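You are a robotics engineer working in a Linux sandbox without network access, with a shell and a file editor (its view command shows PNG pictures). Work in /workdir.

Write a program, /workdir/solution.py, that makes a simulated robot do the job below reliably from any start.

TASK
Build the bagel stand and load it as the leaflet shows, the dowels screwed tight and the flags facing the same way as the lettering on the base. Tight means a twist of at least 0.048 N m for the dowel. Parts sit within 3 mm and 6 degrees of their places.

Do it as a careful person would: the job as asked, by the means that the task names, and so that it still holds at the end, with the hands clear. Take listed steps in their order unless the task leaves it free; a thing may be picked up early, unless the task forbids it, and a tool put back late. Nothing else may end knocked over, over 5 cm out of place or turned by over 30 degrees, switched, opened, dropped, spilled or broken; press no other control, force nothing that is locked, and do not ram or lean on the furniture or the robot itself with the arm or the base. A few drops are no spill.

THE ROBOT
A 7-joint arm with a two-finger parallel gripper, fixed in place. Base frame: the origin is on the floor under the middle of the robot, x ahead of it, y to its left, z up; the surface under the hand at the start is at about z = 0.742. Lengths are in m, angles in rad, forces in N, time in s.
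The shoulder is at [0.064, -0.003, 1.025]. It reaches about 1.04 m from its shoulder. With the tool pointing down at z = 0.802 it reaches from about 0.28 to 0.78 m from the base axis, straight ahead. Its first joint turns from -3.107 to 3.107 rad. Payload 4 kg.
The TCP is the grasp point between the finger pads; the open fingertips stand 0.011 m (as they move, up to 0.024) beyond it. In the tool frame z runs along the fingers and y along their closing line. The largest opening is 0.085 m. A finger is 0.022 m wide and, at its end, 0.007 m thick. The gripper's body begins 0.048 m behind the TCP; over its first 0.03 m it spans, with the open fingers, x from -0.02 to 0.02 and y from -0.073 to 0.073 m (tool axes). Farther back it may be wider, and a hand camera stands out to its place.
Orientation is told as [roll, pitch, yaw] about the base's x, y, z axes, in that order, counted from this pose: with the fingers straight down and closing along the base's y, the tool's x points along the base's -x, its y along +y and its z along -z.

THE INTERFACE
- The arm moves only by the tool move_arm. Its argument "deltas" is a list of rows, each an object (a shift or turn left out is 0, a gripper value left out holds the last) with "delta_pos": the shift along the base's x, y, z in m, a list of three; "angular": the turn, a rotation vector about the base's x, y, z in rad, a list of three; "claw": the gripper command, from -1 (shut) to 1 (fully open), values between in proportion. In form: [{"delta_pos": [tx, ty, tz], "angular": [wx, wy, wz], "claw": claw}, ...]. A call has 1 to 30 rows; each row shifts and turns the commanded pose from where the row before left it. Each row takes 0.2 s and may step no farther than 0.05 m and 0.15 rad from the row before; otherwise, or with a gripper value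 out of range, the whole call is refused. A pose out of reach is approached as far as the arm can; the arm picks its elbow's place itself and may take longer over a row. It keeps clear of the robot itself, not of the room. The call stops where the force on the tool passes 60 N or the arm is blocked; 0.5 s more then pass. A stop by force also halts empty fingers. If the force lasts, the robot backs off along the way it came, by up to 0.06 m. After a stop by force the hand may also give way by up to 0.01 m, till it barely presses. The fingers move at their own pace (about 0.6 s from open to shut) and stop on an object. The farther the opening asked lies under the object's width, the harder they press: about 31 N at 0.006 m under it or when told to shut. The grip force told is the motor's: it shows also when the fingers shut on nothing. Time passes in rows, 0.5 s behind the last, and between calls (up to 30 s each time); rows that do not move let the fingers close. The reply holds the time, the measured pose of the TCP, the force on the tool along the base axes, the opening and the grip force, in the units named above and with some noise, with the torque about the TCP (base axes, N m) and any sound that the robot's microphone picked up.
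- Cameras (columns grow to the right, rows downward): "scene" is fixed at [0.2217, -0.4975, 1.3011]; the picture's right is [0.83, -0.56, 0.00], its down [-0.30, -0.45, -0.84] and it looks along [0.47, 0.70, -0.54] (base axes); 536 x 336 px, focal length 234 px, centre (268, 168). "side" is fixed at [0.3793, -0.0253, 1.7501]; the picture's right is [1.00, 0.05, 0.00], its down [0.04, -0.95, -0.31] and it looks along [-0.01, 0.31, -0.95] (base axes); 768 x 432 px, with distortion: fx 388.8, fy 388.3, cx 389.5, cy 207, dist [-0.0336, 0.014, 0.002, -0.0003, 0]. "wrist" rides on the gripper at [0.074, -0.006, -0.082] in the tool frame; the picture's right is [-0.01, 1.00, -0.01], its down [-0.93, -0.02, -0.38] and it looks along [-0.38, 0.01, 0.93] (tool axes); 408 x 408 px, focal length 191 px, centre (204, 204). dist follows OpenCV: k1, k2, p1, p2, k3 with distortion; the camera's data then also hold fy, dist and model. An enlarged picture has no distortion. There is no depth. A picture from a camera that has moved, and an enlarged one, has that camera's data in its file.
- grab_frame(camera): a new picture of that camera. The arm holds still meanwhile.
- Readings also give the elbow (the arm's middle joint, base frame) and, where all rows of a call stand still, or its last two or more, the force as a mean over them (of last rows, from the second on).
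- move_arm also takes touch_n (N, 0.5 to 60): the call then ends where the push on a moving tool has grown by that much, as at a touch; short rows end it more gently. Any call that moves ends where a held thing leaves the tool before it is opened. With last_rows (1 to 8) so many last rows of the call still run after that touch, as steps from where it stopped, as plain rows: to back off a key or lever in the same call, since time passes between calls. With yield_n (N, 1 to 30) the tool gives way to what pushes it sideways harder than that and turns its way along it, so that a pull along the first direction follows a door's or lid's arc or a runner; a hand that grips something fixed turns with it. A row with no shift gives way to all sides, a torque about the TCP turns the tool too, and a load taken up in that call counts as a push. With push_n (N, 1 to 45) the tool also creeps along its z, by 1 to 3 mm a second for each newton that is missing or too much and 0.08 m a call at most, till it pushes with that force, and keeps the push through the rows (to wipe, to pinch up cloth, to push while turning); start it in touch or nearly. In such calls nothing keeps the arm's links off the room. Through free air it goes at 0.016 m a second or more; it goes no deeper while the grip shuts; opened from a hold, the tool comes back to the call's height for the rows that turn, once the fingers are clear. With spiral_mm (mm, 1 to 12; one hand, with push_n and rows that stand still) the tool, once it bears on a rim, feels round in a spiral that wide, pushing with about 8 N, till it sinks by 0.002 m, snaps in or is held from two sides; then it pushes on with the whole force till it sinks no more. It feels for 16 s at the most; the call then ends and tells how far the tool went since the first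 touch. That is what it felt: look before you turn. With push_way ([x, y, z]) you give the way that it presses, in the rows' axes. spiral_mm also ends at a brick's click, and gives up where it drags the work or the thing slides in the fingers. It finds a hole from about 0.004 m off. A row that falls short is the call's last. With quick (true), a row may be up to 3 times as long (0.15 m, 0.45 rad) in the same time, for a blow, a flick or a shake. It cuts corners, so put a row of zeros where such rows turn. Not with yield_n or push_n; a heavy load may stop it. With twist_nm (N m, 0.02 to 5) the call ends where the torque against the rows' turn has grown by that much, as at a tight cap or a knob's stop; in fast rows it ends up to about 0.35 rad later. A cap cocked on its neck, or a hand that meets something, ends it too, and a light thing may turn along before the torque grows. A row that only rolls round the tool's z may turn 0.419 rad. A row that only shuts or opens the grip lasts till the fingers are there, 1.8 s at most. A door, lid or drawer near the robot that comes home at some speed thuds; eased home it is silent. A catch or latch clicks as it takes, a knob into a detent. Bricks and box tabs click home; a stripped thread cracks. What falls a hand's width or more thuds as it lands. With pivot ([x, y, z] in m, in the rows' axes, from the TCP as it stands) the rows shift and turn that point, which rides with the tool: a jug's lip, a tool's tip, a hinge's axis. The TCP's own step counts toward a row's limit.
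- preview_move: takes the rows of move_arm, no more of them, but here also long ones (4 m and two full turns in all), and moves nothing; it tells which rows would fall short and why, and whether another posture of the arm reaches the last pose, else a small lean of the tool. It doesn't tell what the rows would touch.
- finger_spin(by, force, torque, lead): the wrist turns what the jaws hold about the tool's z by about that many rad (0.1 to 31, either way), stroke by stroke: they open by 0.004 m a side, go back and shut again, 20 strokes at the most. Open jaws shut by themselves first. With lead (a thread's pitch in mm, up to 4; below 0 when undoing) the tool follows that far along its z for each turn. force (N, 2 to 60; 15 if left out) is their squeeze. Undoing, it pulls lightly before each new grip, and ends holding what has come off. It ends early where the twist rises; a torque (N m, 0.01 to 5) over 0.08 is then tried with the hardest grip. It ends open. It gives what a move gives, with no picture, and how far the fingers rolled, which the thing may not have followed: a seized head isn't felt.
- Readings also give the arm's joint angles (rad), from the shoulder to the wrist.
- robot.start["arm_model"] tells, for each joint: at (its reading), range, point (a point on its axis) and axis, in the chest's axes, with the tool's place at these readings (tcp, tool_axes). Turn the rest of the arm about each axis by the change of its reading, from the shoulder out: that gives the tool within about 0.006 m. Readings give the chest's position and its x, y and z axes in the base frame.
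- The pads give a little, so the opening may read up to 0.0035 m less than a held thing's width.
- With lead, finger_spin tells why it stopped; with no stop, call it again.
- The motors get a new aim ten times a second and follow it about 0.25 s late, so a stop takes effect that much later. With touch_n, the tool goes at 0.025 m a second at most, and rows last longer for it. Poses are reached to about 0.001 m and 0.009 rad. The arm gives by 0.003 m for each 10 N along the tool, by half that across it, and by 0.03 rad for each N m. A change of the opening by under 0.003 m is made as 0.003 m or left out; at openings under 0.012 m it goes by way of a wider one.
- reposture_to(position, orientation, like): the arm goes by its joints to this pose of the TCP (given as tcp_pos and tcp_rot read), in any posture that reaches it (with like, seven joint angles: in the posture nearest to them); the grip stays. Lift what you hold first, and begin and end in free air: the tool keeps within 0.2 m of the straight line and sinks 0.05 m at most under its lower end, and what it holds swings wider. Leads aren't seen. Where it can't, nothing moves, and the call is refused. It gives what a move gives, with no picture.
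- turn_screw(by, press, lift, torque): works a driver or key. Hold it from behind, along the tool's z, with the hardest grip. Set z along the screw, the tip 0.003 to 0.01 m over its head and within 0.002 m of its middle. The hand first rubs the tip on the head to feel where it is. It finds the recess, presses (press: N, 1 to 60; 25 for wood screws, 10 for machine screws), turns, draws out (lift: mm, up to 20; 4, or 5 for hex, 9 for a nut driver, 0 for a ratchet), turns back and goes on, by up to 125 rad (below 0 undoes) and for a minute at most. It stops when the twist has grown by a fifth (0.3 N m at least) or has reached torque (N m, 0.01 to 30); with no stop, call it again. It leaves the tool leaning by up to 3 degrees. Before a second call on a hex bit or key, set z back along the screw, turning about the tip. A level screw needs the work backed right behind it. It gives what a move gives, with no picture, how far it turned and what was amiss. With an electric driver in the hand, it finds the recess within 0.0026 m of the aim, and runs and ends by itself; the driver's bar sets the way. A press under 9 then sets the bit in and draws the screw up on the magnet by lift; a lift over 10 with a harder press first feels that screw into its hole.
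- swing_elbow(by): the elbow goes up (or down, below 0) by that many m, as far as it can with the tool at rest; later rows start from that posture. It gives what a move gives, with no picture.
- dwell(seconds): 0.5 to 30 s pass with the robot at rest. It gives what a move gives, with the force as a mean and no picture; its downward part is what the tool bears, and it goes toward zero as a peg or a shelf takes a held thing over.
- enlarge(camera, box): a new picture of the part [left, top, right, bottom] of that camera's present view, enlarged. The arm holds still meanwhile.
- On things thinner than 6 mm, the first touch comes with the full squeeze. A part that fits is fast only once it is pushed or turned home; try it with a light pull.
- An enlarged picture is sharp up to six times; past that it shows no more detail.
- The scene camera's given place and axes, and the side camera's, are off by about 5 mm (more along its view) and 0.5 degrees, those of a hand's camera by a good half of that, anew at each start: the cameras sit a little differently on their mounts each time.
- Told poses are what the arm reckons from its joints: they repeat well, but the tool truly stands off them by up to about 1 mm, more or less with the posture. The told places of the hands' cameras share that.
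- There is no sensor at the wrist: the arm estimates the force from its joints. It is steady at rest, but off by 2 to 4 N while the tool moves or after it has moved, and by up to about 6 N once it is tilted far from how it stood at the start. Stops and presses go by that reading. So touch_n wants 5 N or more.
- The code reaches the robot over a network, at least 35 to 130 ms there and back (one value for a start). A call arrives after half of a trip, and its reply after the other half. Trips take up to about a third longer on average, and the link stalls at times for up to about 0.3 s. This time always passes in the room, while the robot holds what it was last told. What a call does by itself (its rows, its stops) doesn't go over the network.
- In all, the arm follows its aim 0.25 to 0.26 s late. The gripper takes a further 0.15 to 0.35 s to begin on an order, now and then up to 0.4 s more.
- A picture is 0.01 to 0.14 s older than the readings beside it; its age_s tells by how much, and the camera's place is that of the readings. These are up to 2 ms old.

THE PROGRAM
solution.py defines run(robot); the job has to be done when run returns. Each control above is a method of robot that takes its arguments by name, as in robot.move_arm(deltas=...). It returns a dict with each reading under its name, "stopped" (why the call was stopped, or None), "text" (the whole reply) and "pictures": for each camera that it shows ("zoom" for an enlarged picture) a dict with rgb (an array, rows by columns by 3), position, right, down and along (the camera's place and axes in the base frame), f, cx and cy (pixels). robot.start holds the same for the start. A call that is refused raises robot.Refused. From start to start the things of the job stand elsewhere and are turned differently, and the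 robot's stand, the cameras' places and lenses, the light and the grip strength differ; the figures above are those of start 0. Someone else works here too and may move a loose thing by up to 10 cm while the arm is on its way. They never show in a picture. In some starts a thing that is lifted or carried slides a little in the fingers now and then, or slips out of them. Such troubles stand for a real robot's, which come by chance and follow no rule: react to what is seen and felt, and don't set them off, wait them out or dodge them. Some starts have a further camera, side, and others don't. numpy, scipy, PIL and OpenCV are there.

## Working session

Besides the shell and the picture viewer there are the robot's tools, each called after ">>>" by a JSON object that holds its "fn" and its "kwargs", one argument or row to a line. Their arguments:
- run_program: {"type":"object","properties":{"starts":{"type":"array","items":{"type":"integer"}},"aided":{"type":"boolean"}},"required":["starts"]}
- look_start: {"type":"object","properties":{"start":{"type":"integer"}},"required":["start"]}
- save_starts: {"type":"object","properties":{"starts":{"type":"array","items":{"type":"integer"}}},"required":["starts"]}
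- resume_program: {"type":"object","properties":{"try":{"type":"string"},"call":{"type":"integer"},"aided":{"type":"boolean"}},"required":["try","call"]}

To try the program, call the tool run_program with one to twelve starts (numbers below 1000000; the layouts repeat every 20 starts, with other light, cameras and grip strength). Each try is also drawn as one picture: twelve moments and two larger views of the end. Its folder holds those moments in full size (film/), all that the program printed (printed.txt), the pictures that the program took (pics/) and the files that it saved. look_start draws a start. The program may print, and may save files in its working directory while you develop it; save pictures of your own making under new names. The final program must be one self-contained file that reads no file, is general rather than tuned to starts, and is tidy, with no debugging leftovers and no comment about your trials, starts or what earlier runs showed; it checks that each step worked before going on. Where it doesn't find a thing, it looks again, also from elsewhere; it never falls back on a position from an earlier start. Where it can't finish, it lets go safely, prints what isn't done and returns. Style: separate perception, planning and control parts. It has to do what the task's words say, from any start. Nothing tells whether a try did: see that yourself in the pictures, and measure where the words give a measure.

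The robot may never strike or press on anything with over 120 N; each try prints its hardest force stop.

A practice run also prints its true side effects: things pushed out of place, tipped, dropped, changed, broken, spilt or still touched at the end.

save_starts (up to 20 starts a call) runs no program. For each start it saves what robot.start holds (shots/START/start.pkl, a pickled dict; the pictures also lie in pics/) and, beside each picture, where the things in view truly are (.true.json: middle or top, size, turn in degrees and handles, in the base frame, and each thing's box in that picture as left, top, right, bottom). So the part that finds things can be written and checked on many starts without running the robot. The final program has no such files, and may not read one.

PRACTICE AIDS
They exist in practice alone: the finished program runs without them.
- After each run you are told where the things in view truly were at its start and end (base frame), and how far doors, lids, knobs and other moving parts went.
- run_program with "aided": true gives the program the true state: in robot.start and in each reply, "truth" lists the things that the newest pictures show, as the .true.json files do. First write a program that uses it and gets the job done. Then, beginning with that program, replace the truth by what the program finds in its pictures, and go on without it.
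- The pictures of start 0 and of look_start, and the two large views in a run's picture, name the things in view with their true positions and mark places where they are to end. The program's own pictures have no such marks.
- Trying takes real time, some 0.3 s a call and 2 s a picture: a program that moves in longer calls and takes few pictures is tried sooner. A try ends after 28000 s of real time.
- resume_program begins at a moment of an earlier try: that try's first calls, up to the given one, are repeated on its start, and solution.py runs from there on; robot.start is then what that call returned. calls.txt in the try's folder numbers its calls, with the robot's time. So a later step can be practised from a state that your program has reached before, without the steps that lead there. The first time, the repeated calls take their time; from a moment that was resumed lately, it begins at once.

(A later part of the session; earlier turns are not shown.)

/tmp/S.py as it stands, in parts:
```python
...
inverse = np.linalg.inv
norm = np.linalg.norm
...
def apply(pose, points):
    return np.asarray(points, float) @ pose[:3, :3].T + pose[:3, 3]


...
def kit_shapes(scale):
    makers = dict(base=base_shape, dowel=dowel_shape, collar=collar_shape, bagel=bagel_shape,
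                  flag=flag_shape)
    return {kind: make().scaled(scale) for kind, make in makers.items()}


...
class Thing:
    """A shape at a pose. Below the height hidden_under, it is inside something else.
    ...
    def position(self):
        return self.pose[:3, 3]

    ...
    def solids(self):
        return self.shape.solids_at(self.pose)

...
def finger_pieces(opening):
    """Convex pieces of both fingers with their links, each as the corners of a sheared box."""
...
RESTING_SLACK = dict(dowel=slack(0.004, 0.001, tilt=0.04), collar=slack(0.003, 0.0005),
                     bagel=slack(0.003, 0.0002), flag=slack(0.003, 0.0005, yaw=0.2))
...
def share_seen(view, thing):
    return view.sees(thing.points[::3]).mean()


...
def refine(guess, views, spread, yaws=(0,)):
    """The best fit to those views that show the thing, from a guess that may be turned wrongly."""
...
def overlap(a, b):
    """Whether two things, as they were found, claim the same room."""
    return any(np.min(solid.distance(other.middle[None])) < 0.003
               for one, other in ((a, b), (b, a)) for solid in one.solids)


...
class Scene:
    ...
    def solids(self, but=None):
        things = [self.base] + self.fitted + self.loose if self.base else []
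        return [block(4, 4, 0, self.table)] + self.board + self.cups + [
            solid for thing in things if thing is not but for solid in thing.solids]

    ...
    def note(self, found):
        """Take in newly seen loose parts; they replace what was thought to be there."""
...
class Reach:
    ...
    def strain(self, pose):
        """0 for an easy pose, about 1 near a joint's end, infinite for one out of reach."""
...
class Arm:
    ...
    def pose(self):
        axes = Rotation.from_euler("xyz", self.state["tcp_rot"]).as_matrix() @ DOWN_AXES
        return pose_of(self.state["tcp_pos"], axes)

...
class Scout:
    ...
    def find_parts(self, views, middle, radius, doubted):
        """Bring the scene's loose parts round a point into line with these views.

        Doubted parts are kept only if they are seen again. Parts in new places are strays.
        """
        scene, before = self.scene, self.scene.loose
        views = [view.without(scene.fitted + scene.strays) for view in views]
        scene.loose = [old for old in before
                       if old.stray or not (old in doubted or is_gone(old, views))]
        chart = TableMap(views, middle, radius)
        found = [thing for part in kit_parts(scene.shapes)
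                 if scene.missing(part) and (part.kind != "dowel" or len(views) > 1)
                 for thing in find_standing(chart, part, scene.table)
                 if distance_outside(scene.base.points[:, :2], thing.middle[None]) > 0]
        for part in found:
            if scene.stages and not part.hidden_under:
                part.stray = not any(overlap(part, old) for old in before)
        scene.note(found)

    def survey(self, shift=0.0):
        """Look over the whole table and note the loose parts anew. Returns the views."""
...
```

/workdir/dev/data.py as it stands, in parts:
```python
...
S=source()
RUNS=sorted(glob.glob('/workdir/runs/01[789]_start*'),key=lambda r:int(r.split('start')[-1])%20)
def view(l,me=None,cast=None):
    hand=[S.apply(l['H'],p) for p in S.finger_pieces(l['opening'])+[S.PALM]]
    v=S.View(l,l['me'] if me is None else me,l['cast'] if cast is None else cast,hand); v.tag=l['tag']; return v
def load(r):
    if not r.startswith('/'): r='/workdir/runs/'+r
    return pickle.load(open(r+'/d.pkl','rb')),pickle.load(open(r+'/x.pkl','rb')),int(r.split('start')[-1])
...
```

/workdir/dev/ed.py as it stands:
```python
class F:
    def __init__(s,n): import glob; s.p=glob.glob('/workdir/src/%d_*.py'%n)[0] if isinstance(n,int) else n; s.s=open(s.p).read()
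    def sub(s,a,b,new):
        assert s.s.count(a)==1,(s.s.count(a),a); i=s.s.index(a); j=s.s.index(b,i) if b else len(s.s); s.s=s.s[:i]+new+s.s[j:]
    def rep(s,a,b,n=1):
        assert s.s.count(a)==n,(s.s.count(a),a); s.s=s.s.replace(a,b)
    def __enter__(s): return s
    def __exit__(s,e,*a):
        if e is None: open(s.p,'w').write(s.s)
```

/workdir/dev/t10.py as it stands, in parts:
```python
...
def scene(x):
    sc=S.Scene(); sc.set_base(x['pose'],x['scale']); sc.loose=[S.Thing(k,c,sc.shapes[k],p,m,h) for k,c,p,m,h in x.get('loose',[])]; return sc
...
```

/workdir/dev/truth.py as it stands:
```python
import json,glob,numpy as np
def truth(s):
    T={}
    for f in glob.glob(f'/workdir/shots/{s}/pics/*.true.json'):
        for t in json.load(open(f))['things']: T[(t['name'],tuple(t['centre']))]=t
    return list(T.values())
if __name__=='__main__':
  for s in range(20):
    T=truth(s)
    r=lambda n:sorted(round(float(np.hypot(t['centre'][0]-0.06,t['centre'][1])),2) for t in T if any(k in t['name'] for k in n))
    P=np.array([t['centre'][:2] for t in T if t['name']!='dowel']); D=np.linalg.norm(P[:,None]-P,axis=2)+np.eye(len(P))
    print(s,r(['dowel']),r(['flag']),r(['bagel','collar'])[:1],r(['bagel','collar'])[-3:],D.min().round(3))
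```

```bash
cd /workdir && sed -n 1,200p src/3_planning.py; cat dev/data.py
```

```text
# ======================================================================== planning

TABLE_GUESS = 0.742
BAGEL_COUNTS = dict(golden=3, brown=2, lime=3)
PLACE_TOLERANCE, TURN_TOLERANCE = 0.003, np.radians(6)
LEAST_GAP, EASY_GAP, TRAVEL_GAP, TRAVEL_HEIGHT = 0.0012, 0.015, 0.025, 0.14
FINGERTIP_GAP, APPROACH = 0.0022, 0.05
MOST_WRIST_USE = np.array([0.8, 0.93, 0.78])
MOST_AZIMUTH = 1.65  # farther to the left, the arm meets the robot's own mast
DETOUR_COST = 0.25
# The hand's roll and lean.
DRAGGING_STANCES = *((0.4 * k, 0) for k in range(-6, 7)), (0, 0.4), (0, 0.8)
# Tilts from which a part that is let go on the table comes upright or, at worst, stands on edge.
SETTLING_TILTS = dict(dowel=(), collar=(0, 0.3, 0.6, 0.9), flag=(0, 0.1, 0.2, 0.3, 0.4),
                      bagel=(0, 0.3, 0.6, 0.9, 1.2, 1.35, 1.45, 1.6))


@dataclass(frozen=True)
class Step:
    """A part to go on a post, with the nominal height of its origin over the base's top."""
    kind: str
    colour: str
    post: int
    height: float

    def __str__(self):
        return f"{self.colour} {self.kind} on the {('left', 'middle', 'right')[self.post]}"


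def alike(part, others):
    """Those of the things or steps that are of the same kind and colour as this one."""
    return [other for other in others if (other.kind, other.colour) == (part.kind, part.colour)]


def job_stages(leaflet):
    """The leaflet's numbered stages in their order, each as steps whose order is free."""
    def stage(kind, colours, height, layer=0):
        return [Step(kind, colour, post, height) for post, colour in enumerate(colours)
                if layer < BAGEL_COUNTS.get(colour, 1)]

    layers = [stage("bagel", leaflet.bagels, COLLAR_HEIGHT + (layer + 0.5) * BAGEL_HEIGHT, layer)
              for layer in range(max(BAGEL_COUNTS.values()))]
    return [stage("dowel", ["beech"] * 3, POST_HEIGHT),
            stage("collar", ["white"] * 3, COLLAR_HEIGHT / 2), *layers,
            stage("flag", leaflet.flags, POST_HEIGHT - SOCKET_DEPTH + SOCKET_HEIGHT)]


class Scene:
    """What is known to be on the table."""

    def __init__(self):
        self.table, self.scale, self.shapes, self.base = TABLE_GUESS, 1.0, kit_shapes(1.0), None
        self.board, self.cups, self.loose, self.work_area = [], [], [], []
        self.stages, self.done, self.last_handled = [], [], None

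    def set_base(self, pose, scale):
        self.scale, self.shapes = scale, kit_shapes(scale)
        self.table = pose[2, 3] - BASE_HEIGHT * scale
        self.base = Thing("base", "wood", self.shapes["base"], pose)
        self.work_area += list(self.base.points[:, :2])

    def seat(self, step):
        """The part of a step, where it belongs."""
        place = self.scale * np.array([(step.post - 1) * PITCH, 0, step.height])
        return Thing(step.kind, step.colour, self.shapes[step.kind],
                     self.base.pose @ pose_of(place), hidden_under=self.base.position[2] + 0.001)

    def post(self, number):
        return self.seat(Step("dowel", "beech", number, POST_HEIGHT))

    def entry(self, step):
        """Where a step's part first meets the stand: a dowel at a hole, others at a post's top."""
        if step.kind == "dowel":
            return hole_places(self.base.pose, self.scale)[step.post]
        return self.post(step.post).position

    def misfit(self, step, part):
        """How far a part is beside or over its seat, or turned against it, in tolerances."""
        error = inverse(turned_like(self.seat(step), part).pose) @ part.pose
        shift = np.maximum(error[:3, 3], [-1, -1, 0])
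        return max(norm(shift) / PLACE_TOLERANCE, norm(turn_vector(error[:3, :3])) / TURN_TOLERANCE)

    @property
    def strays(self):
        return [part for part in self.loose if part.stray]

    @property
    def fitted(self):
        return [self.seat(step) for step in self.done]

    @property
    def posts(self):
        return [thing for thing in self.fitted if thing.kind == "dowel"]

    @property
    def exposed_steps(self):
        """The steps done whose parts can shift and lie open from above: flags and top bagels."""
        return [step for step in self.done if step.kind in ("bagel", "flag")
                and all(other.height <= step.height for other in alike(step, self.done))]

    @property
    def open_stages(self):
        """What is left of the stages, in their order."""
        stages = [[step for step in stage if step not in self.done] for stage in self.stages]
        return [stage for stage in stages if stage]

    def solids(self, but=None):
        things = [self.base] + self.fitted + self.loose if self.base else []
        return [block(4, 4, 0, self.table)] + self.board + self.cups + [
            solid for thing in things if thing is not but for solid in thing.solids]

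    @contextmanager
    def assuming(self, thing):
        """Have the hand keep clear of one more thing for a while."""
        self.loose.append(thing)
        try:
            yield
        finally:
            self.loose.remove(thing)

    def forget(self, part):
        self.loose = [other for other in self.loose if not overlap(other, part)]

    def missing(self, part):
        """How many parts like this one are not yet on the stand."""
        count = dict(dowel=3, collar=3).get(part.kind, BAGEL_COUNTS.get(part.colour, 1))
        return count - len(alike(part, self.done))

    @property
    def unaccounted(self):
        """One part of each sort of which some are neither on the stand nor known to lie about."""
        return [part for part in kit_parts(self.shapes)
                if len(alike(part, self.loose)) < self.missing(part)]

    def note(self, found):
        """Take in newly seen loose parts; they replace what was thought to be there."""
        fixed = self.board + [solid for thing in [self.base] + self.fitted for solid in thing.solids]
        found = best_distinct([thing for thing in found
                               if all(solid.distance(thing.middle) > 0 for solid in fixed)])
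        kept = [old for old in self.loose if not any(overlap(old, new) for new in found)]
        self.loose = []
        for thing in sorted(found + kept, key=lambda thing: -thing.match):
            if thing.match > SURE_MATCH or len(alike(thing, self.loose)) < self.missing(thing):
                self.loose.append(thing)
        self.work_area += [thing.position[:2] for thing in found if thing.match > SURE_MATCH]
        for dowel in (thing for thing in self.loose if thing.hidden_under and thing in found):
            foot = pose_of(np.append(apply(dowel.pose, dowel.shape.bottom * UP)[:2], self.table))
            cup = Shape([], [cylinder(CUP_RADIUS, 0, CUP_HEIGHT), cylinder(RACK_RADIUS, 0, 0.008)])
            self.cups = cup.solids_at(foot) + [
                old for old in self.cups if level_distance(old.pose, foot) > 0.02]


# ---- Ways to hold a part.

@dataclass(eq=False)
class Grip:
    """The tool's pose in a held part's frame, the part's width there, the opening to come with.

    The hand may come askew, where the closing fingers turn the part into line.
    """
    hand: np.ndarray
    width: float
    opening: float
    penalty: float
    skew: float = 0.0

    @property
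    def lean(self):
        return np.arctan2(self.hand[2, 0], -self.hand[2, 2])

    def hand_at(self, part):
        return part.spun(self.skew).pose @ self.hand


def backed_off(hand, share=1.0):
    """The hand on its way down to a pose, which is as steep as the pads can slide past a part."""
    return shifted(hand, share * APPROACH * unit(UP - hand[2, 1] * hand[:3, 1]))


def pinch(axes, height, width, depth, across=0.0):
    """The tool's pose that has a point on the part's axis at a depth behind the fingertips."""
    return pose_of(height * UP - axes @ [across, 0, finger_reach(width) - depth], axes)


def low_pinch(heading, lean, width, room):
    """The tool's pose that has the origin between the pads, which reach only so far under it."""
    sine, cosine = np.sin(abs(lean)), np.cos(lean)
    across = (room / (sine + cosine) - PAD_HALF_WIDTH) * min(1, abs(lean) / 0.5)
    depth = (room - (across + PAD_HALF_WIDTH) * sine) / cosine
    return pinch(hand_axes(heading, lean), 0, width, depth, np.sign(lean) * across)


def fallen_pinch(tilt, height, lean, width, room):
    """A low pinch at a height on the axis of a part that lies tilted back toward the hand."""
    return pose_of(height * UP, turn([-tilt, 0, 0])) @ low_pinch(np.pi / 2, lean, width, room)


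def wide_and_narrow(hand, width, penalty):
import glob,pickle,sys,numpy as np,types,os
sys.path.insert(0,'/workdir/dev')
from truth import truth
def source(files='/workdir/src/[1-4]_*.py'):
    m=types.ModuleType('S'); sys.modules['S']=m
    txt=''.join(open(f).read() for f in sorted(glob.glob(files)))
    open('/tmp/S.py','w').write(txt)
    exec(compile(txt,'/tmp/S.py','exec'),m.__dict__); return m
S=source()
RUNS=sorted(glob.glob('/workdir/runs/01[789]_start*'),key=lambda r:int(r.split('start')[-1])%20)
def view(l,me=None,cast=None):
    hand=[S.apply(l['H'],p) for p in S.finger_pieces(l['opening'])+[S.PALM]]
    v=S.View(l,l['me'] if me is None else me,l['cast'] if cast is None else cast,hand); v.tag=l['tag']; return v
def load(r):
    if not r.startswith('/'): r='/workdir/runs/'+r
    return pickle.load(open(r+'/d.pkl','rb')),pickle.load(open(r+'/x.pkl','rb')),int(r.split('start')[-1])
NAMES={'collar':('collar','white'),'dowel':('dowel','beech'),'plain mini bagel':('bagel','golden'),'cocoa mini bagel':('bagel','brown'),'green tea mini bagel':('bagel','lime'),'plain flag':('flag','yellow'),'cocoa flag':('flag','red'),'green tea flag':('flag','green')}
import cv2
def crop(v,things,size=240,text='',margin=1.35,col=[(0,0,255),(255,0,0),(0,160,0)]):
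    p=v.project(things[0].points); c=(p.min(0)+p.max(0))/2; h=np.ptp(p,axis=0).max()*margin/2
    if h>204: c,h=np.array([203.5,203.5]),204
    k=size/(2*h)
    M=np.array([[k,0,-(c[0]-h)*k],[0,k,-(c[1]-h)*k]])
    im=cv2.warpAffine(np.clip(v.picture['rgb']/v.cast,0,255).astype(np.uint8)[:,:,::-1].copy(),M,(size,size),flags=cv2.INTER_CUBIC)
    for t,cl in zip(things,col*9):
        pts=S.outline(t,v)[0]
        for q in v.project(pts): cv2.circle(im,tuple(np.round((q-c+h)*k*4).astype(int).tolist()),3,cl,-1,cv2.LINE_AA,2)
    cv2.putText(im,text,(2,12),0,0.42,(255,0,0),1); return im
def sheet(g,n,path='/workdir/v/a.png'):
    g=list(g)
    while len(g)%n: g.append(g[0]*0)
    cv2.imwrite(path,np.vstack([np.hstack(g[i:i+n]) for i in range(0,len(g),n)]))
```

View /workdir/v/a.png

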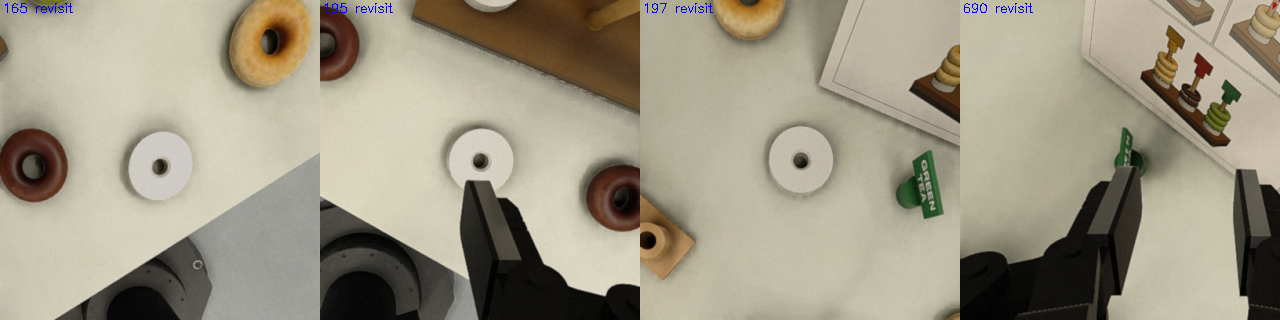

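```bash
cd /workdir && sed -n 200,703p src/3_planning.py
```

```text
def wide_and_narrow(hand, width, penalty):
    return Grip(hand, width, width + 0.014, penalty), Grip(hand, width, width + 0.008, penalty + 0.7)


def ring_grips(shape):
    """By the rim, clear of what it lies on. A leaning hand can follow it down the post."""
    width, room = 2 * shape.solids[0].half[0], shape.height / 2 - FINGERTIP_GAP
    for lean, penalty in ((0.65, 0), (0.8, 1.0), (0.3, 0.1), (0.0, 0.1)):
        yield from wide_and_narrow(low_pinch(0, lean, width, room), width, penalty)


def dowel_grips(shape):
    """Near the top. With little lean the camera sees the foot."""
    width = 2 * shape.solids[0].half[0]
    for lean, penalty in ((0.25, 0), (0.0, 0.3), (0.42, 0.8), (0.6, 2.0), (0.8, 5.0)):
        yield Grip(pinch(hand_axes(0, lean), -0.016, width, 0.016), width, 0.032, penalty)


def lying_dowel_grips(shape):
    """Near the top, with so much lean that the hand can stand it up."""
    width = 2 * shape.solids[0].half[0]
    for depth, lean in itertools.product((0.018, 0.045), (0.95, 0.75)):
        hand = fallen_pinch(np.pi / 2, -depth, lean, width, width / 2 - 0.0015)
        yield from wide_and_narrow(hand, width, 30 * depth - lean)


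def flag_grips(shape):
    """By the plate's faces, or else by its ends."""
    length, thickness, height = 2 * shape.solids[1].half
    for lean, penalty in ((0.0, 0), (0.3, 0.1), (0.55, 0.4), (0.8, 1.0)):
        depth = 0.013 - 0.004 * lean
        by_faces = pinch(hand_axes(0, lean), 0.6 * height, thickness, depth)
        yield Grip(by_faces, thickness, 0.014, penalty + 0.7)
        for skew in (0, -0.3, 0.3, -0.6, 0.6):
            yield Grip(by_faces, thickness, 0.03, penalty + 2.5 * abs(skew), skew)
        for slant in (0, -0.25, 0.25):
            by_ends = pinch(hand_axes(np.pi / 2 + slant, lean), 0.45 * height, length, depth)
            yield Grip(by_ends, length, length + 0.018, penalty + 1.2 + 10 * abs(slant))
            yield Grip(by_ends, length, length + 0.008, penalty + 1.9 + 10 * abs(slant))


def grips_for(part):
    """The grips with which a part can be fitted."""
    if part.kind == "dowel" and tilt_of(part.pose) > 0.8:
        return lying_dowel_grips(part.shape)
    return dict(dowel=dowel_grips, flag=flag_grips).get(part.kind, ring_grips)(part.shape)


def fallen_grips(part):
    """Across a part that is on its side or upside down, only to set it down in a better way."""
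    width, tilt = 2 * part.shape.solids[0].half[0], FALLEN_TILT[part.kind]
    if part.kind == "dowel":
        holds = [(tilt, -depth, width, width / 2 - 0.0015) for depth in np.linspace(0.015, 0.115, 5)]
    elif part.kind == "flag":
        holds = [(tilt, -0.016, width, 0.0085), (tilt, 0.004, 2 * part.shape.solids[1].half[0], 0.008)]
    else:
        holds = [(np.pi / 2, 0, width, 0.015), (np.pi / 2, 0, width, 0.006),
                 (tilt, 0, width, part.shape.height / 2 - FINGERTIP_GAP)]
    for (tilt, height, width, room), way, lean in itertools.product(
            holds, (1, -1), (-0.75, -0.4, 0, 0.4, 0.75, 0.95)):
        hand = fallen_pinch(way * tilt, height, lean, width, room)
        yield from wide_and_narrow(hand, width, 0.01 / room)


def look_alikes(part):
    """The part in the poses that its symmetry doesn't tell apart."""
    return [part.spun(2 * angle) for angle in half_turn(2 if part.kind == "flag" else 24)]


def turned_like(seat, part):
    """The seat, spun as far as its symmetry allows toward the way that the part is turned."""
    spin = bearing(part.pose[:3, 0] @ seat.pose[:3, :3])
    return seat.spun(spin - wrap(spin, np.pi) if seat.kind == "flag" else spin)


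def stand_off(seated, hand, entry):
    """The part's pose over and short of the point that it enters by, so that both are in view."""
    back, over = dict(dowel=(0.022, 0.015), flag=(0.036, 0.045)).get(seated.kind, (0.046, 0.015))
    if seated.kind == "dowel" and hand[2, 0] > 0.5:  # the camera looks down past its top
        back += 0.014
    heading = unit(np.cross(UP, hand[:3, 1]))
    return pose_of(entry - back * heading + (over - seated.shape.bottom) * UP, seated.pose[:3, :3])


@dataclass
class Delivery:
    """A held part in its seat, the hand's pose before it goes in, and from how high it's let go."""
    seated: Thing
    waiting: np.ndarray
    drop: float


# ---- The arm and its paths.

class Reach:
    """The arm's kinematics: what it can reach with its elbow up, and in which posture."""

    def __init__(self, start):
        model = start["arm_model"]
        chest = pose_of(start["chest position"], np.array(start["chest axes"]).T)
        self.readings, self.ranges = np.array(model["at"]), np.array(model["range"])
        self.joints = joints = apply(chest, model["point"])
        self.joint_axes = np.array(model["axis"]) @ chest[:3, :3].T
        self.tool = chest @ pose_of(model["tcp"], np.array(model["tool_axes"]).T)
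        self.shoulder = np.append(joints[0, :2], joints[1, 2])
        self.upper_arm, self.forearm = norm(joints[3] - joints[1]), norm(joints[5] - joints[3])
        self.hand_length = norm(self.tool[:3, 3] - joints[5])
        self.failed = []  # poses that the arm was sent to and didn't get to

    def azimuth(self, point):
        return bearing(point - self.shoulder)

    def spot(self, azimuth, radius, z):
        return np.append((self.shoulder + radius * toward(azimuth))[:2], z)

    def tool_pose(self, posture):
        pose = np.eye(4)
        for point, axis, angle in zip(self.joints, self.joint_axes, posture - self.readings):
            axes = turn(angle * axis)
            pose = pose @ pose_of(point - axes @ point, axes)
        return pose @ self.tool

    def wrist_and_elbow(self, pose):
        wrist = pose[:3, 3] - self.hand_length * pose[:3, 2]
        line = wrist - self.shoulder
        span = min(norm(line), self.upper_arm + self.forearm)
        along = (span ** 2 + self.upper_arm ** 2 - self.forearm ** 2) / (2 * span)
        rise = np.sqrt(max(self.upper_arm ** 2 - along ** 2, 0))
        slope = np.arctan2(line[2], norm(line[:2]))
        upward = np.cos(slope) * UP - np.sin(slope) * toward(bearing(line))
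        return wrist, self.shoulder + along * unit(line) + rise * upward

    def postures(self, pose):
        """Joint angles for a pose, with the wrist bent the one way and the other."""
        wrist, elbow = self.wrist_and_elbow(pose)
        first = self.azimuth(wrist)
        upper, fore = [np.pi / 2 - np.arctan2(link[2], link @ toward(first))
                       for link in (elbow - self.shoulder, wrist - elbow)]
        hand = (turn(first * UP) @ turn([0, fore, 0])).T @ pose[:3, :3]
        return [np.array([first, upper, 0, fore - upper, -bearing(way * hand[:, 2]),
                          way * np.arccos(np.clip(hand[2, 2], -1, 1)), bearing(way * hand[2])])
                for way in (1, -1)]

    def posture(self, pose, like=np.zeros(7)):
        return min(self.postures(pose), key=lambda option: norm((option - like)[[4, 6]]))

    def wrist_use(self, posture):
        return np.max(np.abs(posture / self.ranges[:, 1])[4:] / MOST_WRIST_USE)

    def usable_postures(self, pose):
        usable = [posture for posture in self.postures(pose) if self.wrist_use(posture) <= 1]
        return usable or [self.posture(pose)]

    def detour(self, posture, pose):
        """How far the joints have to turn from a posture to a pose."""
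        return min(np.abs(other - posture).max() for other in self.usable_postures(pose))

    def strain(self, pose):
        """0 for an easy pose, about 1 near a joint's end, infinite for one out of reach."""
        wrist = pose[:3, 3] - self.hand_length * pose[:3, 2] - self.shoulder
        stretch = norm(wrist) / (self.upper_arm + self.forearm)
        if not 0.39 < stretch < 0.988 or wrist @ toward(self.azimuth(pose[:3, 3])) < 0.17:
            return np.inf
        use = self.wrist_use(self.posture(pose))
        if use > 1 or bearing(wrist) > MOST_AZIMUTH:
            return np.inf
        failures = sum(norm((pose - other)[:3] * [1, 1, 1, 10]) < 0.6 for other in self.failed)
        return (use ** 4 + max(0, stretch - 0.95) / 0.05 + max(0, 0.46 - stretch) / 0.1
                + max(0, 1 + (bearing(wrist) - MOST_AZIMUTH) / 0.2) + 4 * failures)


@dataclass
class Route:
    """A way through free air: straight up, by the joints through some postures, straight down."""
    lifted: np.ndarray
    postures: list
    over: np.ndarray

    @property
    def length(self):
        """The joints' turn, with a radian more for each leg."""
        return np.sum(np.abs(np.diff(self.postures, axis=0)).max(axis=1) + 1)


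def line_between(start, goal, step, turn_step):
    """Poses from just after the start to the goal, at most those steps apart."""
    shift, twist = (goal - start)[:3, 3], turn_vector(goal[:3, :3] @ start[:3, :3].T)
    count = int(np.ceil(max(norm(shift) / step, norm(twist) / turn_step, 1)))
    return [pose_of(start[:3, 3] + t * shift, turn(t * twist) @ start[:3, :3])
            for t in np.arange(1, count + 1) / count]


def postures_between(start, goal, step):
    """Postures from just after the start to the goal. The last joint takes longer steps."""
    count = int(np.ceil(max(*np.abs(goal - start) / step / [1, 1, 1, 1, 1, 1, 4], 1)))
    return np.linspace(start, goal, count + 1)[1:]


def lattice(box, spacing=0.008):
    """Points all over the surface of a sheared box that is given by its eight corners."""
    cube = box.reshape(2, 2, 2, 3)
    counts = [int(norm(np.diff(cube, axis=k), axis=-1).max() / spacing) + 2 for k in range(3)]
    shares = corners(*[np.linspace(0, 1, count) for count in counts])
    shares = shares[np.any(shares % 1 == 0, axis=1)]
    weights = [np.column_stack([1 - share, share]) for share in shares.T]
    return np.einsum("na,nb,nc,abcd->nd", *weights, cube)


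def room_round(points, solids):
    return np.min([solid.distance(points) for solid in solids], axis=0)


def distance_outside(area, points):
    """How far points lie outside the convex hull of an area's points, as seen from above."""
    borders = ConvexHull(area).equations
    return (points[:, :2] @ borders[:, :2].T + borders[:, 2]).max(axis=1)


class Planner:
    """Weighs poses and paths of the hand against the arm's reach and the things around."""

    def __init__(self, scene, reach, mount):
        self.scene, self.reach, self.mount = scene, reach, mount
        camera = apply(mount, corners((-0.016, 0.016), (-0.016, 0.016), (-0.034, 0.002)))
        boxes = [PALM, camera, corners((-0.055, -0.032), (-0.018, 0.018), (-0.12, -0.079)),
                 corners((0.035, 0.07), (-0.006, 0.006), (-0.13, -0.108)),
                 corners((0.035, 0.08), (-0.047, 0.047), (-0.17, -0.14))]
        shell = np.vstack([*map(lattice, boxes), lathe((0.028, -0.1), (0.0375, -0.103))])
        wrist = np.outer(np.linspace(-0.135, -reach.hand_length, 10), UP)
        self._body = np.vstack([np.column_stack([shell, np.full(len(shell), 0.004)]),
                                np.column_stack([wrist, np.linspace(0.044, 0.062, 10)])])
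        self._hands = {}

    def _hand(self, opening):
        """The hand as balls: rows of x, y, z and radius."""
        key = round(opening, 3)
        if key not in self._hands:
            fingers = np.vstack([lattice(piece) for piece in finger_pieces(key)])
            margin = np.interp(finger_reach(key) - fingers[:, 2], [0.02, 0.05], [0, 0.003])
            self._hands[key] = np.vstack([np.column_stack([fingers, margin]), self._body])
        return self._hands[key]

    def gaps(self, pose, opening, solids, load=None):
        """The distance from the arm, the hand and its load to each solid, up to 0.05 m."""
        balls = self._hand(opening)
        wrist, elbow = self.reach.wrist_and_elbow(pose)
        carried = np.empty((0, 3)) if load is None else load.points[::3]
        points = np.vstack([apply(pose, balls[:, :3]), np.linspace(wrist, elbow, 8),
                            apply(pose, carried)])
        radii = np.concatenate([balls[:, 3], np.full(8, 0.06), np.zeros(len(carried))])
        gaps = np.full(len(solids), 0.05)
        for k, solid in enumerate(solids):
            near = norm(points - solid.pose[:3, 3], axis=1) - radii < norm(solid.half) + 0.05
            if near.any():
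                gaps[k] = min(0.05, np.min(solid.distance(points[near]) - radii[near]))
        return gaps

    def tightness(self, pose, opening, solids, approach=(0,)):
        """Grows as the hand comes near things or strays from the work area; infinite at a touch."""
        gaps = np.min([self.gaps(backed_off(pose, share), opening, solids) for share in approach],
                      axis=0)
        if gaps.min() < LEAST_GAP:
            return np.inf
        points = apply(pose, self._hand(opening)[::4, :3])
        outside = distance_outside(self.scene.work_area + [self.reach.shoulder[:2]], points)
        strayed = np.max(outside - 0.04 - 0.3 * (points[:, 2] - self.scene.table), initial=0)
        return 0.25 * np.sum(np.maximum(EASY_GAP / gaps - 1, 0)) + (strayed / 0.03) ** 2

    @staticmethod
    def cheapest(options, further_cost, enough=0.0):
        """The least total cost and its choice, from (cost, choice) pairs and a dearer second cost.

        The search ends where no other choice can be better by more than enough.
        """
        best = np.inf, None
        for cost, choice in sorted(options, key=lambda option: option[0]):
            if cost + enough >= best[0]:
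                break
            best = min(best, (cost + further_cost(choice), choice), key=lambda option: option[0])
        return best

    def rank(self, part):
        """Strays come first, then sure and near parts; that frees the way to far ones."""
        distance = norm(part.position - self.reach.shoulder)
        return not part.stray, -min(part.match, SURE_MATCH), distance

    def delivery(self, step, grip, posture=None):
        """The cost and the best way of bringing a part that is held like this to its seat."""
        seat, solids, options = self.scene.seat(step), self.scene.solids(), []
        entry = self.scene.entry(step)
        for seated in look_alikes(seat):
            hand = seated.pose @ grip.hand
            waiting = stand_off(seated, hand, entry) @ grip.hand
            cost = max(self.reach.strain(hand), self.reach.strain(waiting))
            if posture is not None:
                cost += DETOUR_COST * self.reach.detour(posture, waiting)
            options += [(cost + drop / 0.02, Delivery(seated, waiting, drop))
                        for drop in (np.arange(0, 0.1, 0.006) if seat.is_ring else [0])]

        def tightness(option):
            hand = shifted(option.seated.pose, option.drop * UP) @ grip.hand
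            return self.tightness(hand, grip.width + 0.01, solids)

        return self.cheapest(options, tightness)

    def best_grip(self, part, grips, onward_cost, leeway=0.0):
        """The part, turned to suit the best of the grips, and that grip; None if none will do."""
        table, *others = self.scene.solids(but=part)
        solids, options = [table] + [solid.shrunk(leeway) for solid in others], []
        for turned, grip in itertools.product(look_alikes(part), grips):
            hand = grip.hand_at(turned)
            if hand[2, 2] < -0.5 and abs(hand[2, 1]) < 0.6:
                strain = max(self.reach.strain(hand), self.reach.strain(backed_off(hand)))
                options.append((grip.penalty + strain + 3 * abs(hand[2, 1]), (turned, grip)))

        def further_cost(option):
            turned, grip = option
            cost = self.tightness(grip.hand_at(turned), grip.opening, solids, (0, 0.5, 1))
            return cost + onward_cost(turned, grip) if cost < np.inf else cost

        return self.cheapest(options, further_cost)[1]

    def grasp(self, part, step):
        """The best way to take a part so that it can be fitted in a step."""
        delivery_with = cache(lambda grip: self.delivery(step, grip))

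        def onward_cost(turned, grip):
            cost, delivery = delivery_with(grip)
            if delivery:
                posture = self.reach.posture(grip.hand_at(turned))
                cost += DETOUR_COST * self.reach.detour(posture, delivery.waiting)
            return cost

        return self.best_grip(part, grips_for(part), onward_cost)

    def regrasp(self, part, leeway=0.0):
        """The best way to take a part so that it can be set down where it is easier to get at."""
        cost_with = cache(lambda grip: self.resting_place(part, grip)[0])
        grips = [*grips_for(part), *(fallen_grips(part) if tilt_of(part.pose) > 0.3 else ())]
        return self.best_grip(part, grips, lambda _, grip: cost_with(grip), leeway)

    def clearing(self, part):
        """A regrasp of the part, or of a neighbour that hems it in, or one with no room to spare."""
        neighbours = [other for other in self.scene.loose if other is not part
                      and not other.hidden_under
                      and room_round(np.vstack([part.points, part.spine]), other.solids).min() < 0.02]
        plans = (self.regrasp(thing) for thing in [part, *neighbours])
        return next(filter(None, plans), None) or self.regrasp(part, leeway=0.003)

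    def free_spots(self, solids, count=10):
        """Points of the table, within the work area and easy reach, that are far from things."""
        ahead = self.reach.azimuth(self.scene.base.position)
        spots = np.array([self.reach.spot(ahead + offset, radius, self.scene.table)
                          for offset in np.linspace(-0.9, 0.9, 37)
                          for radius in np.arange(0.4, 0.7, 0.02)])
        room = np.minimum(room_round(spots, solids),
                          0.03 - distance_outside(self.scene.work_area, spots))
        for _ in range(count):
            best = spots[np.argmax(room)]
            room[norm(spots - best, axis=1) < 0.06] = -1
            yield best

    def resting_place(self, part, grip):
        """The cost and the best way of setting down a part that is held like this.

        It is left so that it settles upright, or else lying where a leaning hand can right it.
        """
        table, *others = self.scene.solids(but=part)
        fallen, opening, options = FALLEN_TILT[part.kind], grip.width + 0.014, []
        spots = list(self.free_spots(others))

        def laid(spot, heading, lean):
            return part.resting(spot, hand_axes(heading, lean) @ grip.hand[:3, :3].T)

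        for tilt, way in itertools.product([*SETTLING_TILTS[part.kind], fallen], (1, -1)):
            lean = wrap(grip.lean + way * tilt)
            trial = laid(spots[0], 0, lean).pose @ grip.hand
            if abs(lean) > 1 or self.gaps(trial, grip.width, [table])[0] < 0.0005:
                continue
            for spot, roll in itertools.product(spots, np.linspace(-2.8, 2.8, 15)):
                heading = self.reach.azimuth(spot) + roll
                placed = laid(spot, heading, lean)
                hands = [placed.pose @ grip.hand]
                if tilt == fallen:
                    hands.append(pose_of(placed.position, hand_axes(heading + np.pi * (way < 0), 0.9)))
                strain = sum(max(map(self.reach.strain, (hand, backed_off(hand)))) for hand in hands)
                options.append((6 * tilt + strain, (placed, hands)))

        def tightness(option):
            placed, hands = option
            room = room_round(np.vstack([placed.points, placed.spine]), others).min()
            return np.inf if room < 0.005 else 0.02 / room + sum(
                self.tightness(hand, opening, others, (0, 1)) for hand in hands)

        cost, best = self.cheapest(options, tightness, enough=0.5)
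        return cost, best and best[0]

    def drag(self, part):
        """The shut hand's pose on top of a part, and a shift that draws it nearer or into the open.

        A dowel is drawn lengthwise, as it would roll from under the fingers.
        """
        solids, options = self.scene.solids(but=part), []
        body, radius = np.vstack([part.points, part.spine]), part.shape.solids[0].half[0]
        spots = part.spine[dict(dowel=[3, 7, 11], flag=[1, 3, 5]).get(part.kind, [6])]
        spots[:, 2] = np.minimum(spots[:, 2] + radius, body[:, 2].max())
        ways = bearing(part.pose[:3, 2]) + 2 * half_turn(2 if part.kind == "dowel" else 16)

        def openness(spine):
            return np.mean(np.minimum(room_round(spine, solids[1:]), radius + 0.04)
                           - 0.5 * np.maximum(norm((spine - self.reach.shoulder)[:, :2], axis=1), 0.68))

        for way, length in itertools.product(ways, (0.03, 0.06, 0.1)):
            shift = length * toward(way)
            rooms = room_round(np.linspace(body, body + shift, 10), solids[1:]).min(axis=1)
            gain = openness(part.spine + shift) - openness(part.spine)
            if rooms.min() < min(rooms[0], 0) - 0.003 or gain < 0.002:
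                continue
            for spot, (roll, lean) in itertools.product(spots, DRAGGING_STANCES):
                axes = hand_axes(self.reach.azimuth(spot) + roll, lean)
                hand = shifted(pinch(axes, 0, 0, 0, -PAD_HALF_WIDTH * np.sign(lean)), spot)
                strain = max(self.reach.strain(hand), self.reach.strain(shifted(hand, shift)))
                options.append((strain + 4 * lean + 10 * length - 200 * gain, (hand, shift)))

        def tightness(option):
            hand, shift = option
            return max(self.tightness(shifted(hand, share * shift), 0, solids, (0, 1))
                       for share in (0, 0.5, 1))

        return self.cheapest(options, tightness, enough=1)[1]

    def raised(self, pose, z):
        """The pose lifted to a height, and drawn in or out as far as the arm needs for that."""
        lifted = shifted(pose, max(z - pose[2, 3], 0) * UP)
        outward = toward(self.reach.azimuth(pose[:3, 3]))
        shifts = sorted(np.arange(-0.25, 0.1, 0.01), key=abs)
        options = (shifted(lifted, shift * outward) for shift in shifts)
        return next((option for option in options if self.reach.strain(option) < np.inf), lifted)

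    def routes(self, start, posture, goal, z):
        """Ways to the goal at a height: directly, and with the hand hanging upright halfway."""
        reach = self.reach
        lifted, over = self.raised(start, z), self.raised(goal, z)
        first = posture if is_near(start, lifted, 0.003, 1) else reach.posture(lifted, posture)
        middle = (lifted + over)[:3, 3] / 2
        for final in reach.usable_postures(goal):
            last = reach.posture(over, final)
            halfway = pose_of(middle, hand_axes(reach.azimuth(middle) + (first + last)[6] / 2))
            yield Route(lifted, [first, last], over)
            yield Route(lifted, [first, reach.posture(self.raised(halfway, z)), last], over)

    def route(self, start, posture, goal, opening, load=None):
        """The lowest way to the goal that keeps clear of things, and neither dips nor strays."""
        solids = self.scene.solids()
        ends = [self.gaps(pose, opening, solids, load) for pose in (start, goal)]
        wanted = np.minimum(np.minimum(*ends) - 0.002, TRAVEL_GAP)
        lowest = self.scene.table + np.clip(min(start[2, 3], goal[2, 3]) - self.scene.table,
                                            TRAVEL_HEIGHT, 0.22)

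        def shortfall(route):
            swung = [self.reach.tool_pose(posture) for leg in itertools.pairwise(route.postures)
                     for posture in postures_between(*leg, 0.06)]
            places = np.array([route.lifted, *swung])[:, :3, 3]
            radii = norm((places - self.reach.shoulder)[:, :2], axis=1)
            astray = max(0, radii.max() - radii[[0, -1]].max() - 0.03,
                         lowest - 0.02 - places[:, 2].min(),
                         places[:, 2].max() - places[[0, -1], 2].max() - 0.06)
            poses = (line_between(start, route.lifted, 0.02, 1) + swung
                     + line_between(route.over, goal, 0.02, 1))
            gaps = np.min([self.gaps(pose, opening, solids, load) for pose in poses], axis=0)
            return 20 * astray + 200 * np.max(wanted - gaps, initial=0)

        return self.cheapest([(rise + 0.04 * route.length, route)
                              for rise in np.arange(0, 0.25, 0.03)
                              for route in self.routes(start, posture, goal, lowest + rise)],
                             shortfall)[1]

    def camera_at(self, eye, heading, pitch):
        """The tool's pose that has the camera at eye, looking down and by pitch toward heading."""
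        axes = hand_axes(heading, pitch + np.arcsin(-self.mount[0, 2]))
        return pose_of(eye - axes @ self.mount[:3, 3], axes)

    def viewpoint(self, target, slant, start, opening, distance=0.3, side_cost=lambda side: 0):
        """An easy pose, near the start, from which the camera sees some points past the fingers.

        It looks at about that slant from upright; side_cost weighs the bearings to look from.
        """
        solids, middle, options = self.scene.solids(), target.mean(axis=0), []
        for side, tilt in itertools.product(2 * half_turn(16), (slant, 0.6 * slant)):
            eye = middle + distance * (np.sin(tilt) * toward(side) + np.cos(tilt) * UP)
            sight = np.linspace(target, eye, 30)
            hidden = sum(np.mean((solid.distance(sight) < 0).any(axis=0))
                         for solid in solids if solid.distance(middle) > 0.003)
            cost = side_cost(side) + 4 * hidden + 3 * (slant - tilt)
            for roll, pitch in itertools.product(np.linspace(-1.8, 1.8, 7), (-0.4, -0.1, 0.2, 0.5)):
                pose = self.camera_at(eye, self.reach.azimuth(eye) + roll, pitch)
                x, y, z = (middle - eye) @ pose[:3, :3] @ self.mount[:3, :3]
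                if abs(x) < 0.5 * z and -0.6 * z < y < 0.05 * z:
                    change = pose - start
                    way = 2 * norm(change[:3, 3]) + 0.3 * norm(change[:3, :3])
                    options.append((cost + way + self.reach.strain(pose), pose))
        return self.cheapest(options, lambda pose: np.sum(
            0.05 / np.maximum(self.gaps(pose, opening, solids), 1e-9) - 1)
            + self.tightness(pose, opening, solids))[1]
```

```bash
cd /workdir && cp -r src old/src_ctx6 && cat > /tmp/e.py <<'EOF'
import sys; sys.path.insert(0,'/workdir/dev')
from ed import *
with F(3) as f:
    f.rep('''        solids, middle, options = self.scene.solids(), target.mean(axis=0), []
        for side, tilt''','''        solids, middle, options = self.scene.solids(), target.mean(axis=0), []
        fingers = apply(inverse(self.mount), np.vstack(finger_pieces(opening)))
        lowest_clear = np.min(fingers[:, 1] / fingers[:, 2]) - 0.04
        for side, tilt''')
    f.rep('''                x, y, z = (middle - eye) @ pose[:3, :3] @ self.mount[:3, :3]
                if abs(x) < 0.5 * z and -0.6 * z < y < 0.05 * z:
                    change = pose - start
                    way = 2 * norm(change[:3, 3]) + 0.3 * norm(change[:3, :3])
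                    options.append((cost + way + self.reach.strain(pose), pose))
''','''                seen = (target - eye) @ pose[:3, :3] @ self.mount[:3, :3]
                x, y, z = seen.mean(axis=0)
                if abs(x) < 0.5 * z and -0.6 * z < y < lowest_clear * z:
                    change = pose - start
                    way = 2 * norm(change[:3, 3]) + 0.3 * norm(change[:3, :3])
                    covered = np.mean(seen[:, 1] > lowest_clear * seen[:, 2])
                    options.append((cost + way + 8 * covered + self.reach.strain(pose), pose))
''')
with F(4) as f:
    f.rep('''                part.stray = not any(overlap(part, old) for old in before)
        scene.note(found)
''','''                part.stray = not any(overlap(part, old) for old in before)
        scene.note(found + [refine(old, views, RESTING_SLACK[old.kind])
                            for old in doubted if not old.stray])
''')
EOF
python3 /tmp/e.py; cat > dev/t32.py <<'EOF'
import sys; sys.path.insert(0,'/workdir/dev')
from data import *
for r in sorted(glob.glob('/workdir/runs/04[68]_start*'))+RUNS[:8]:
    x=pickle.load(open(r+'/x.pkl','rb'))
    if 'mount' not in x: continue
    o=[]
    for op in (0.085,0.06,0.03):
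        f=S.apply(S.inverse(x['mount']),np.vstack(S.finger_pieces(op))); o.append(np.min(f[:,1]/f[:,2]))
    print(r[-12:],np.round(o,3))
L,x,s=load('048_start61')
sh=S.kit_shapes(x['scale'])
for call,st,pos in ((195,4,(0.249,0.351)),(690,16,(0.465,0.591))):
    d=[v for v in x['states'].values() if len(v['done'])==st][0]
    t=min([S.Thing(k,c,sh[k],p,m,h) for k,c,p,m,h in d['loose']],key=lambda t:S.norm(t.position[:2]-pos))
    v=view([l for l in L if l['call']==call][0])
    r=S.refine(t,[v],S.RESTING_SLACK[t.kind]); print(t.kind,t.position,r.position,r.match,S.share_seen(v,t))
EOF
python3 dev/t32.py
```

```text
/046_start54 [0.155 0.125 0.112]
/046_start56 [0.211 0.176 0.157]
/046_start57 [0.168 0.136 0.121]
/046_start60 [0.257 0.227 0.214]
/048_start56 [0.211 0.176 0.157]
/048_start58 [0.124 0.095 0.082]
/048_start61 [0.097 0.064 0.046]
/048_start62 [0.127 0.096 0.079]
/018_start20 [0.225 0.19  0.17 ]
s/018_start1 [0.28  0.242 0.22 ]
/018_start22 [0.203 0.169 0.15 ]
s/018_start3 [0.092 0.06  0.042]
/018_start24 [0.123 0.098 0.088]
s/018_start5 [0.247 0.213 0.193]
/018_start26 [0.223 0.189 0.171]
s/018_start7 [0.252 0.222 0.209]
collar [0.24885992 0.3501768  0.74133049] [0.24847435 0.35070216 0.74160485] 0.9028683107474067 0.8181818181818182
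flag [0.46510881 0.59026145 0.75412398] [0.46510881 0.59026145 0.75412398] 0.0 0.4583333333333333
```

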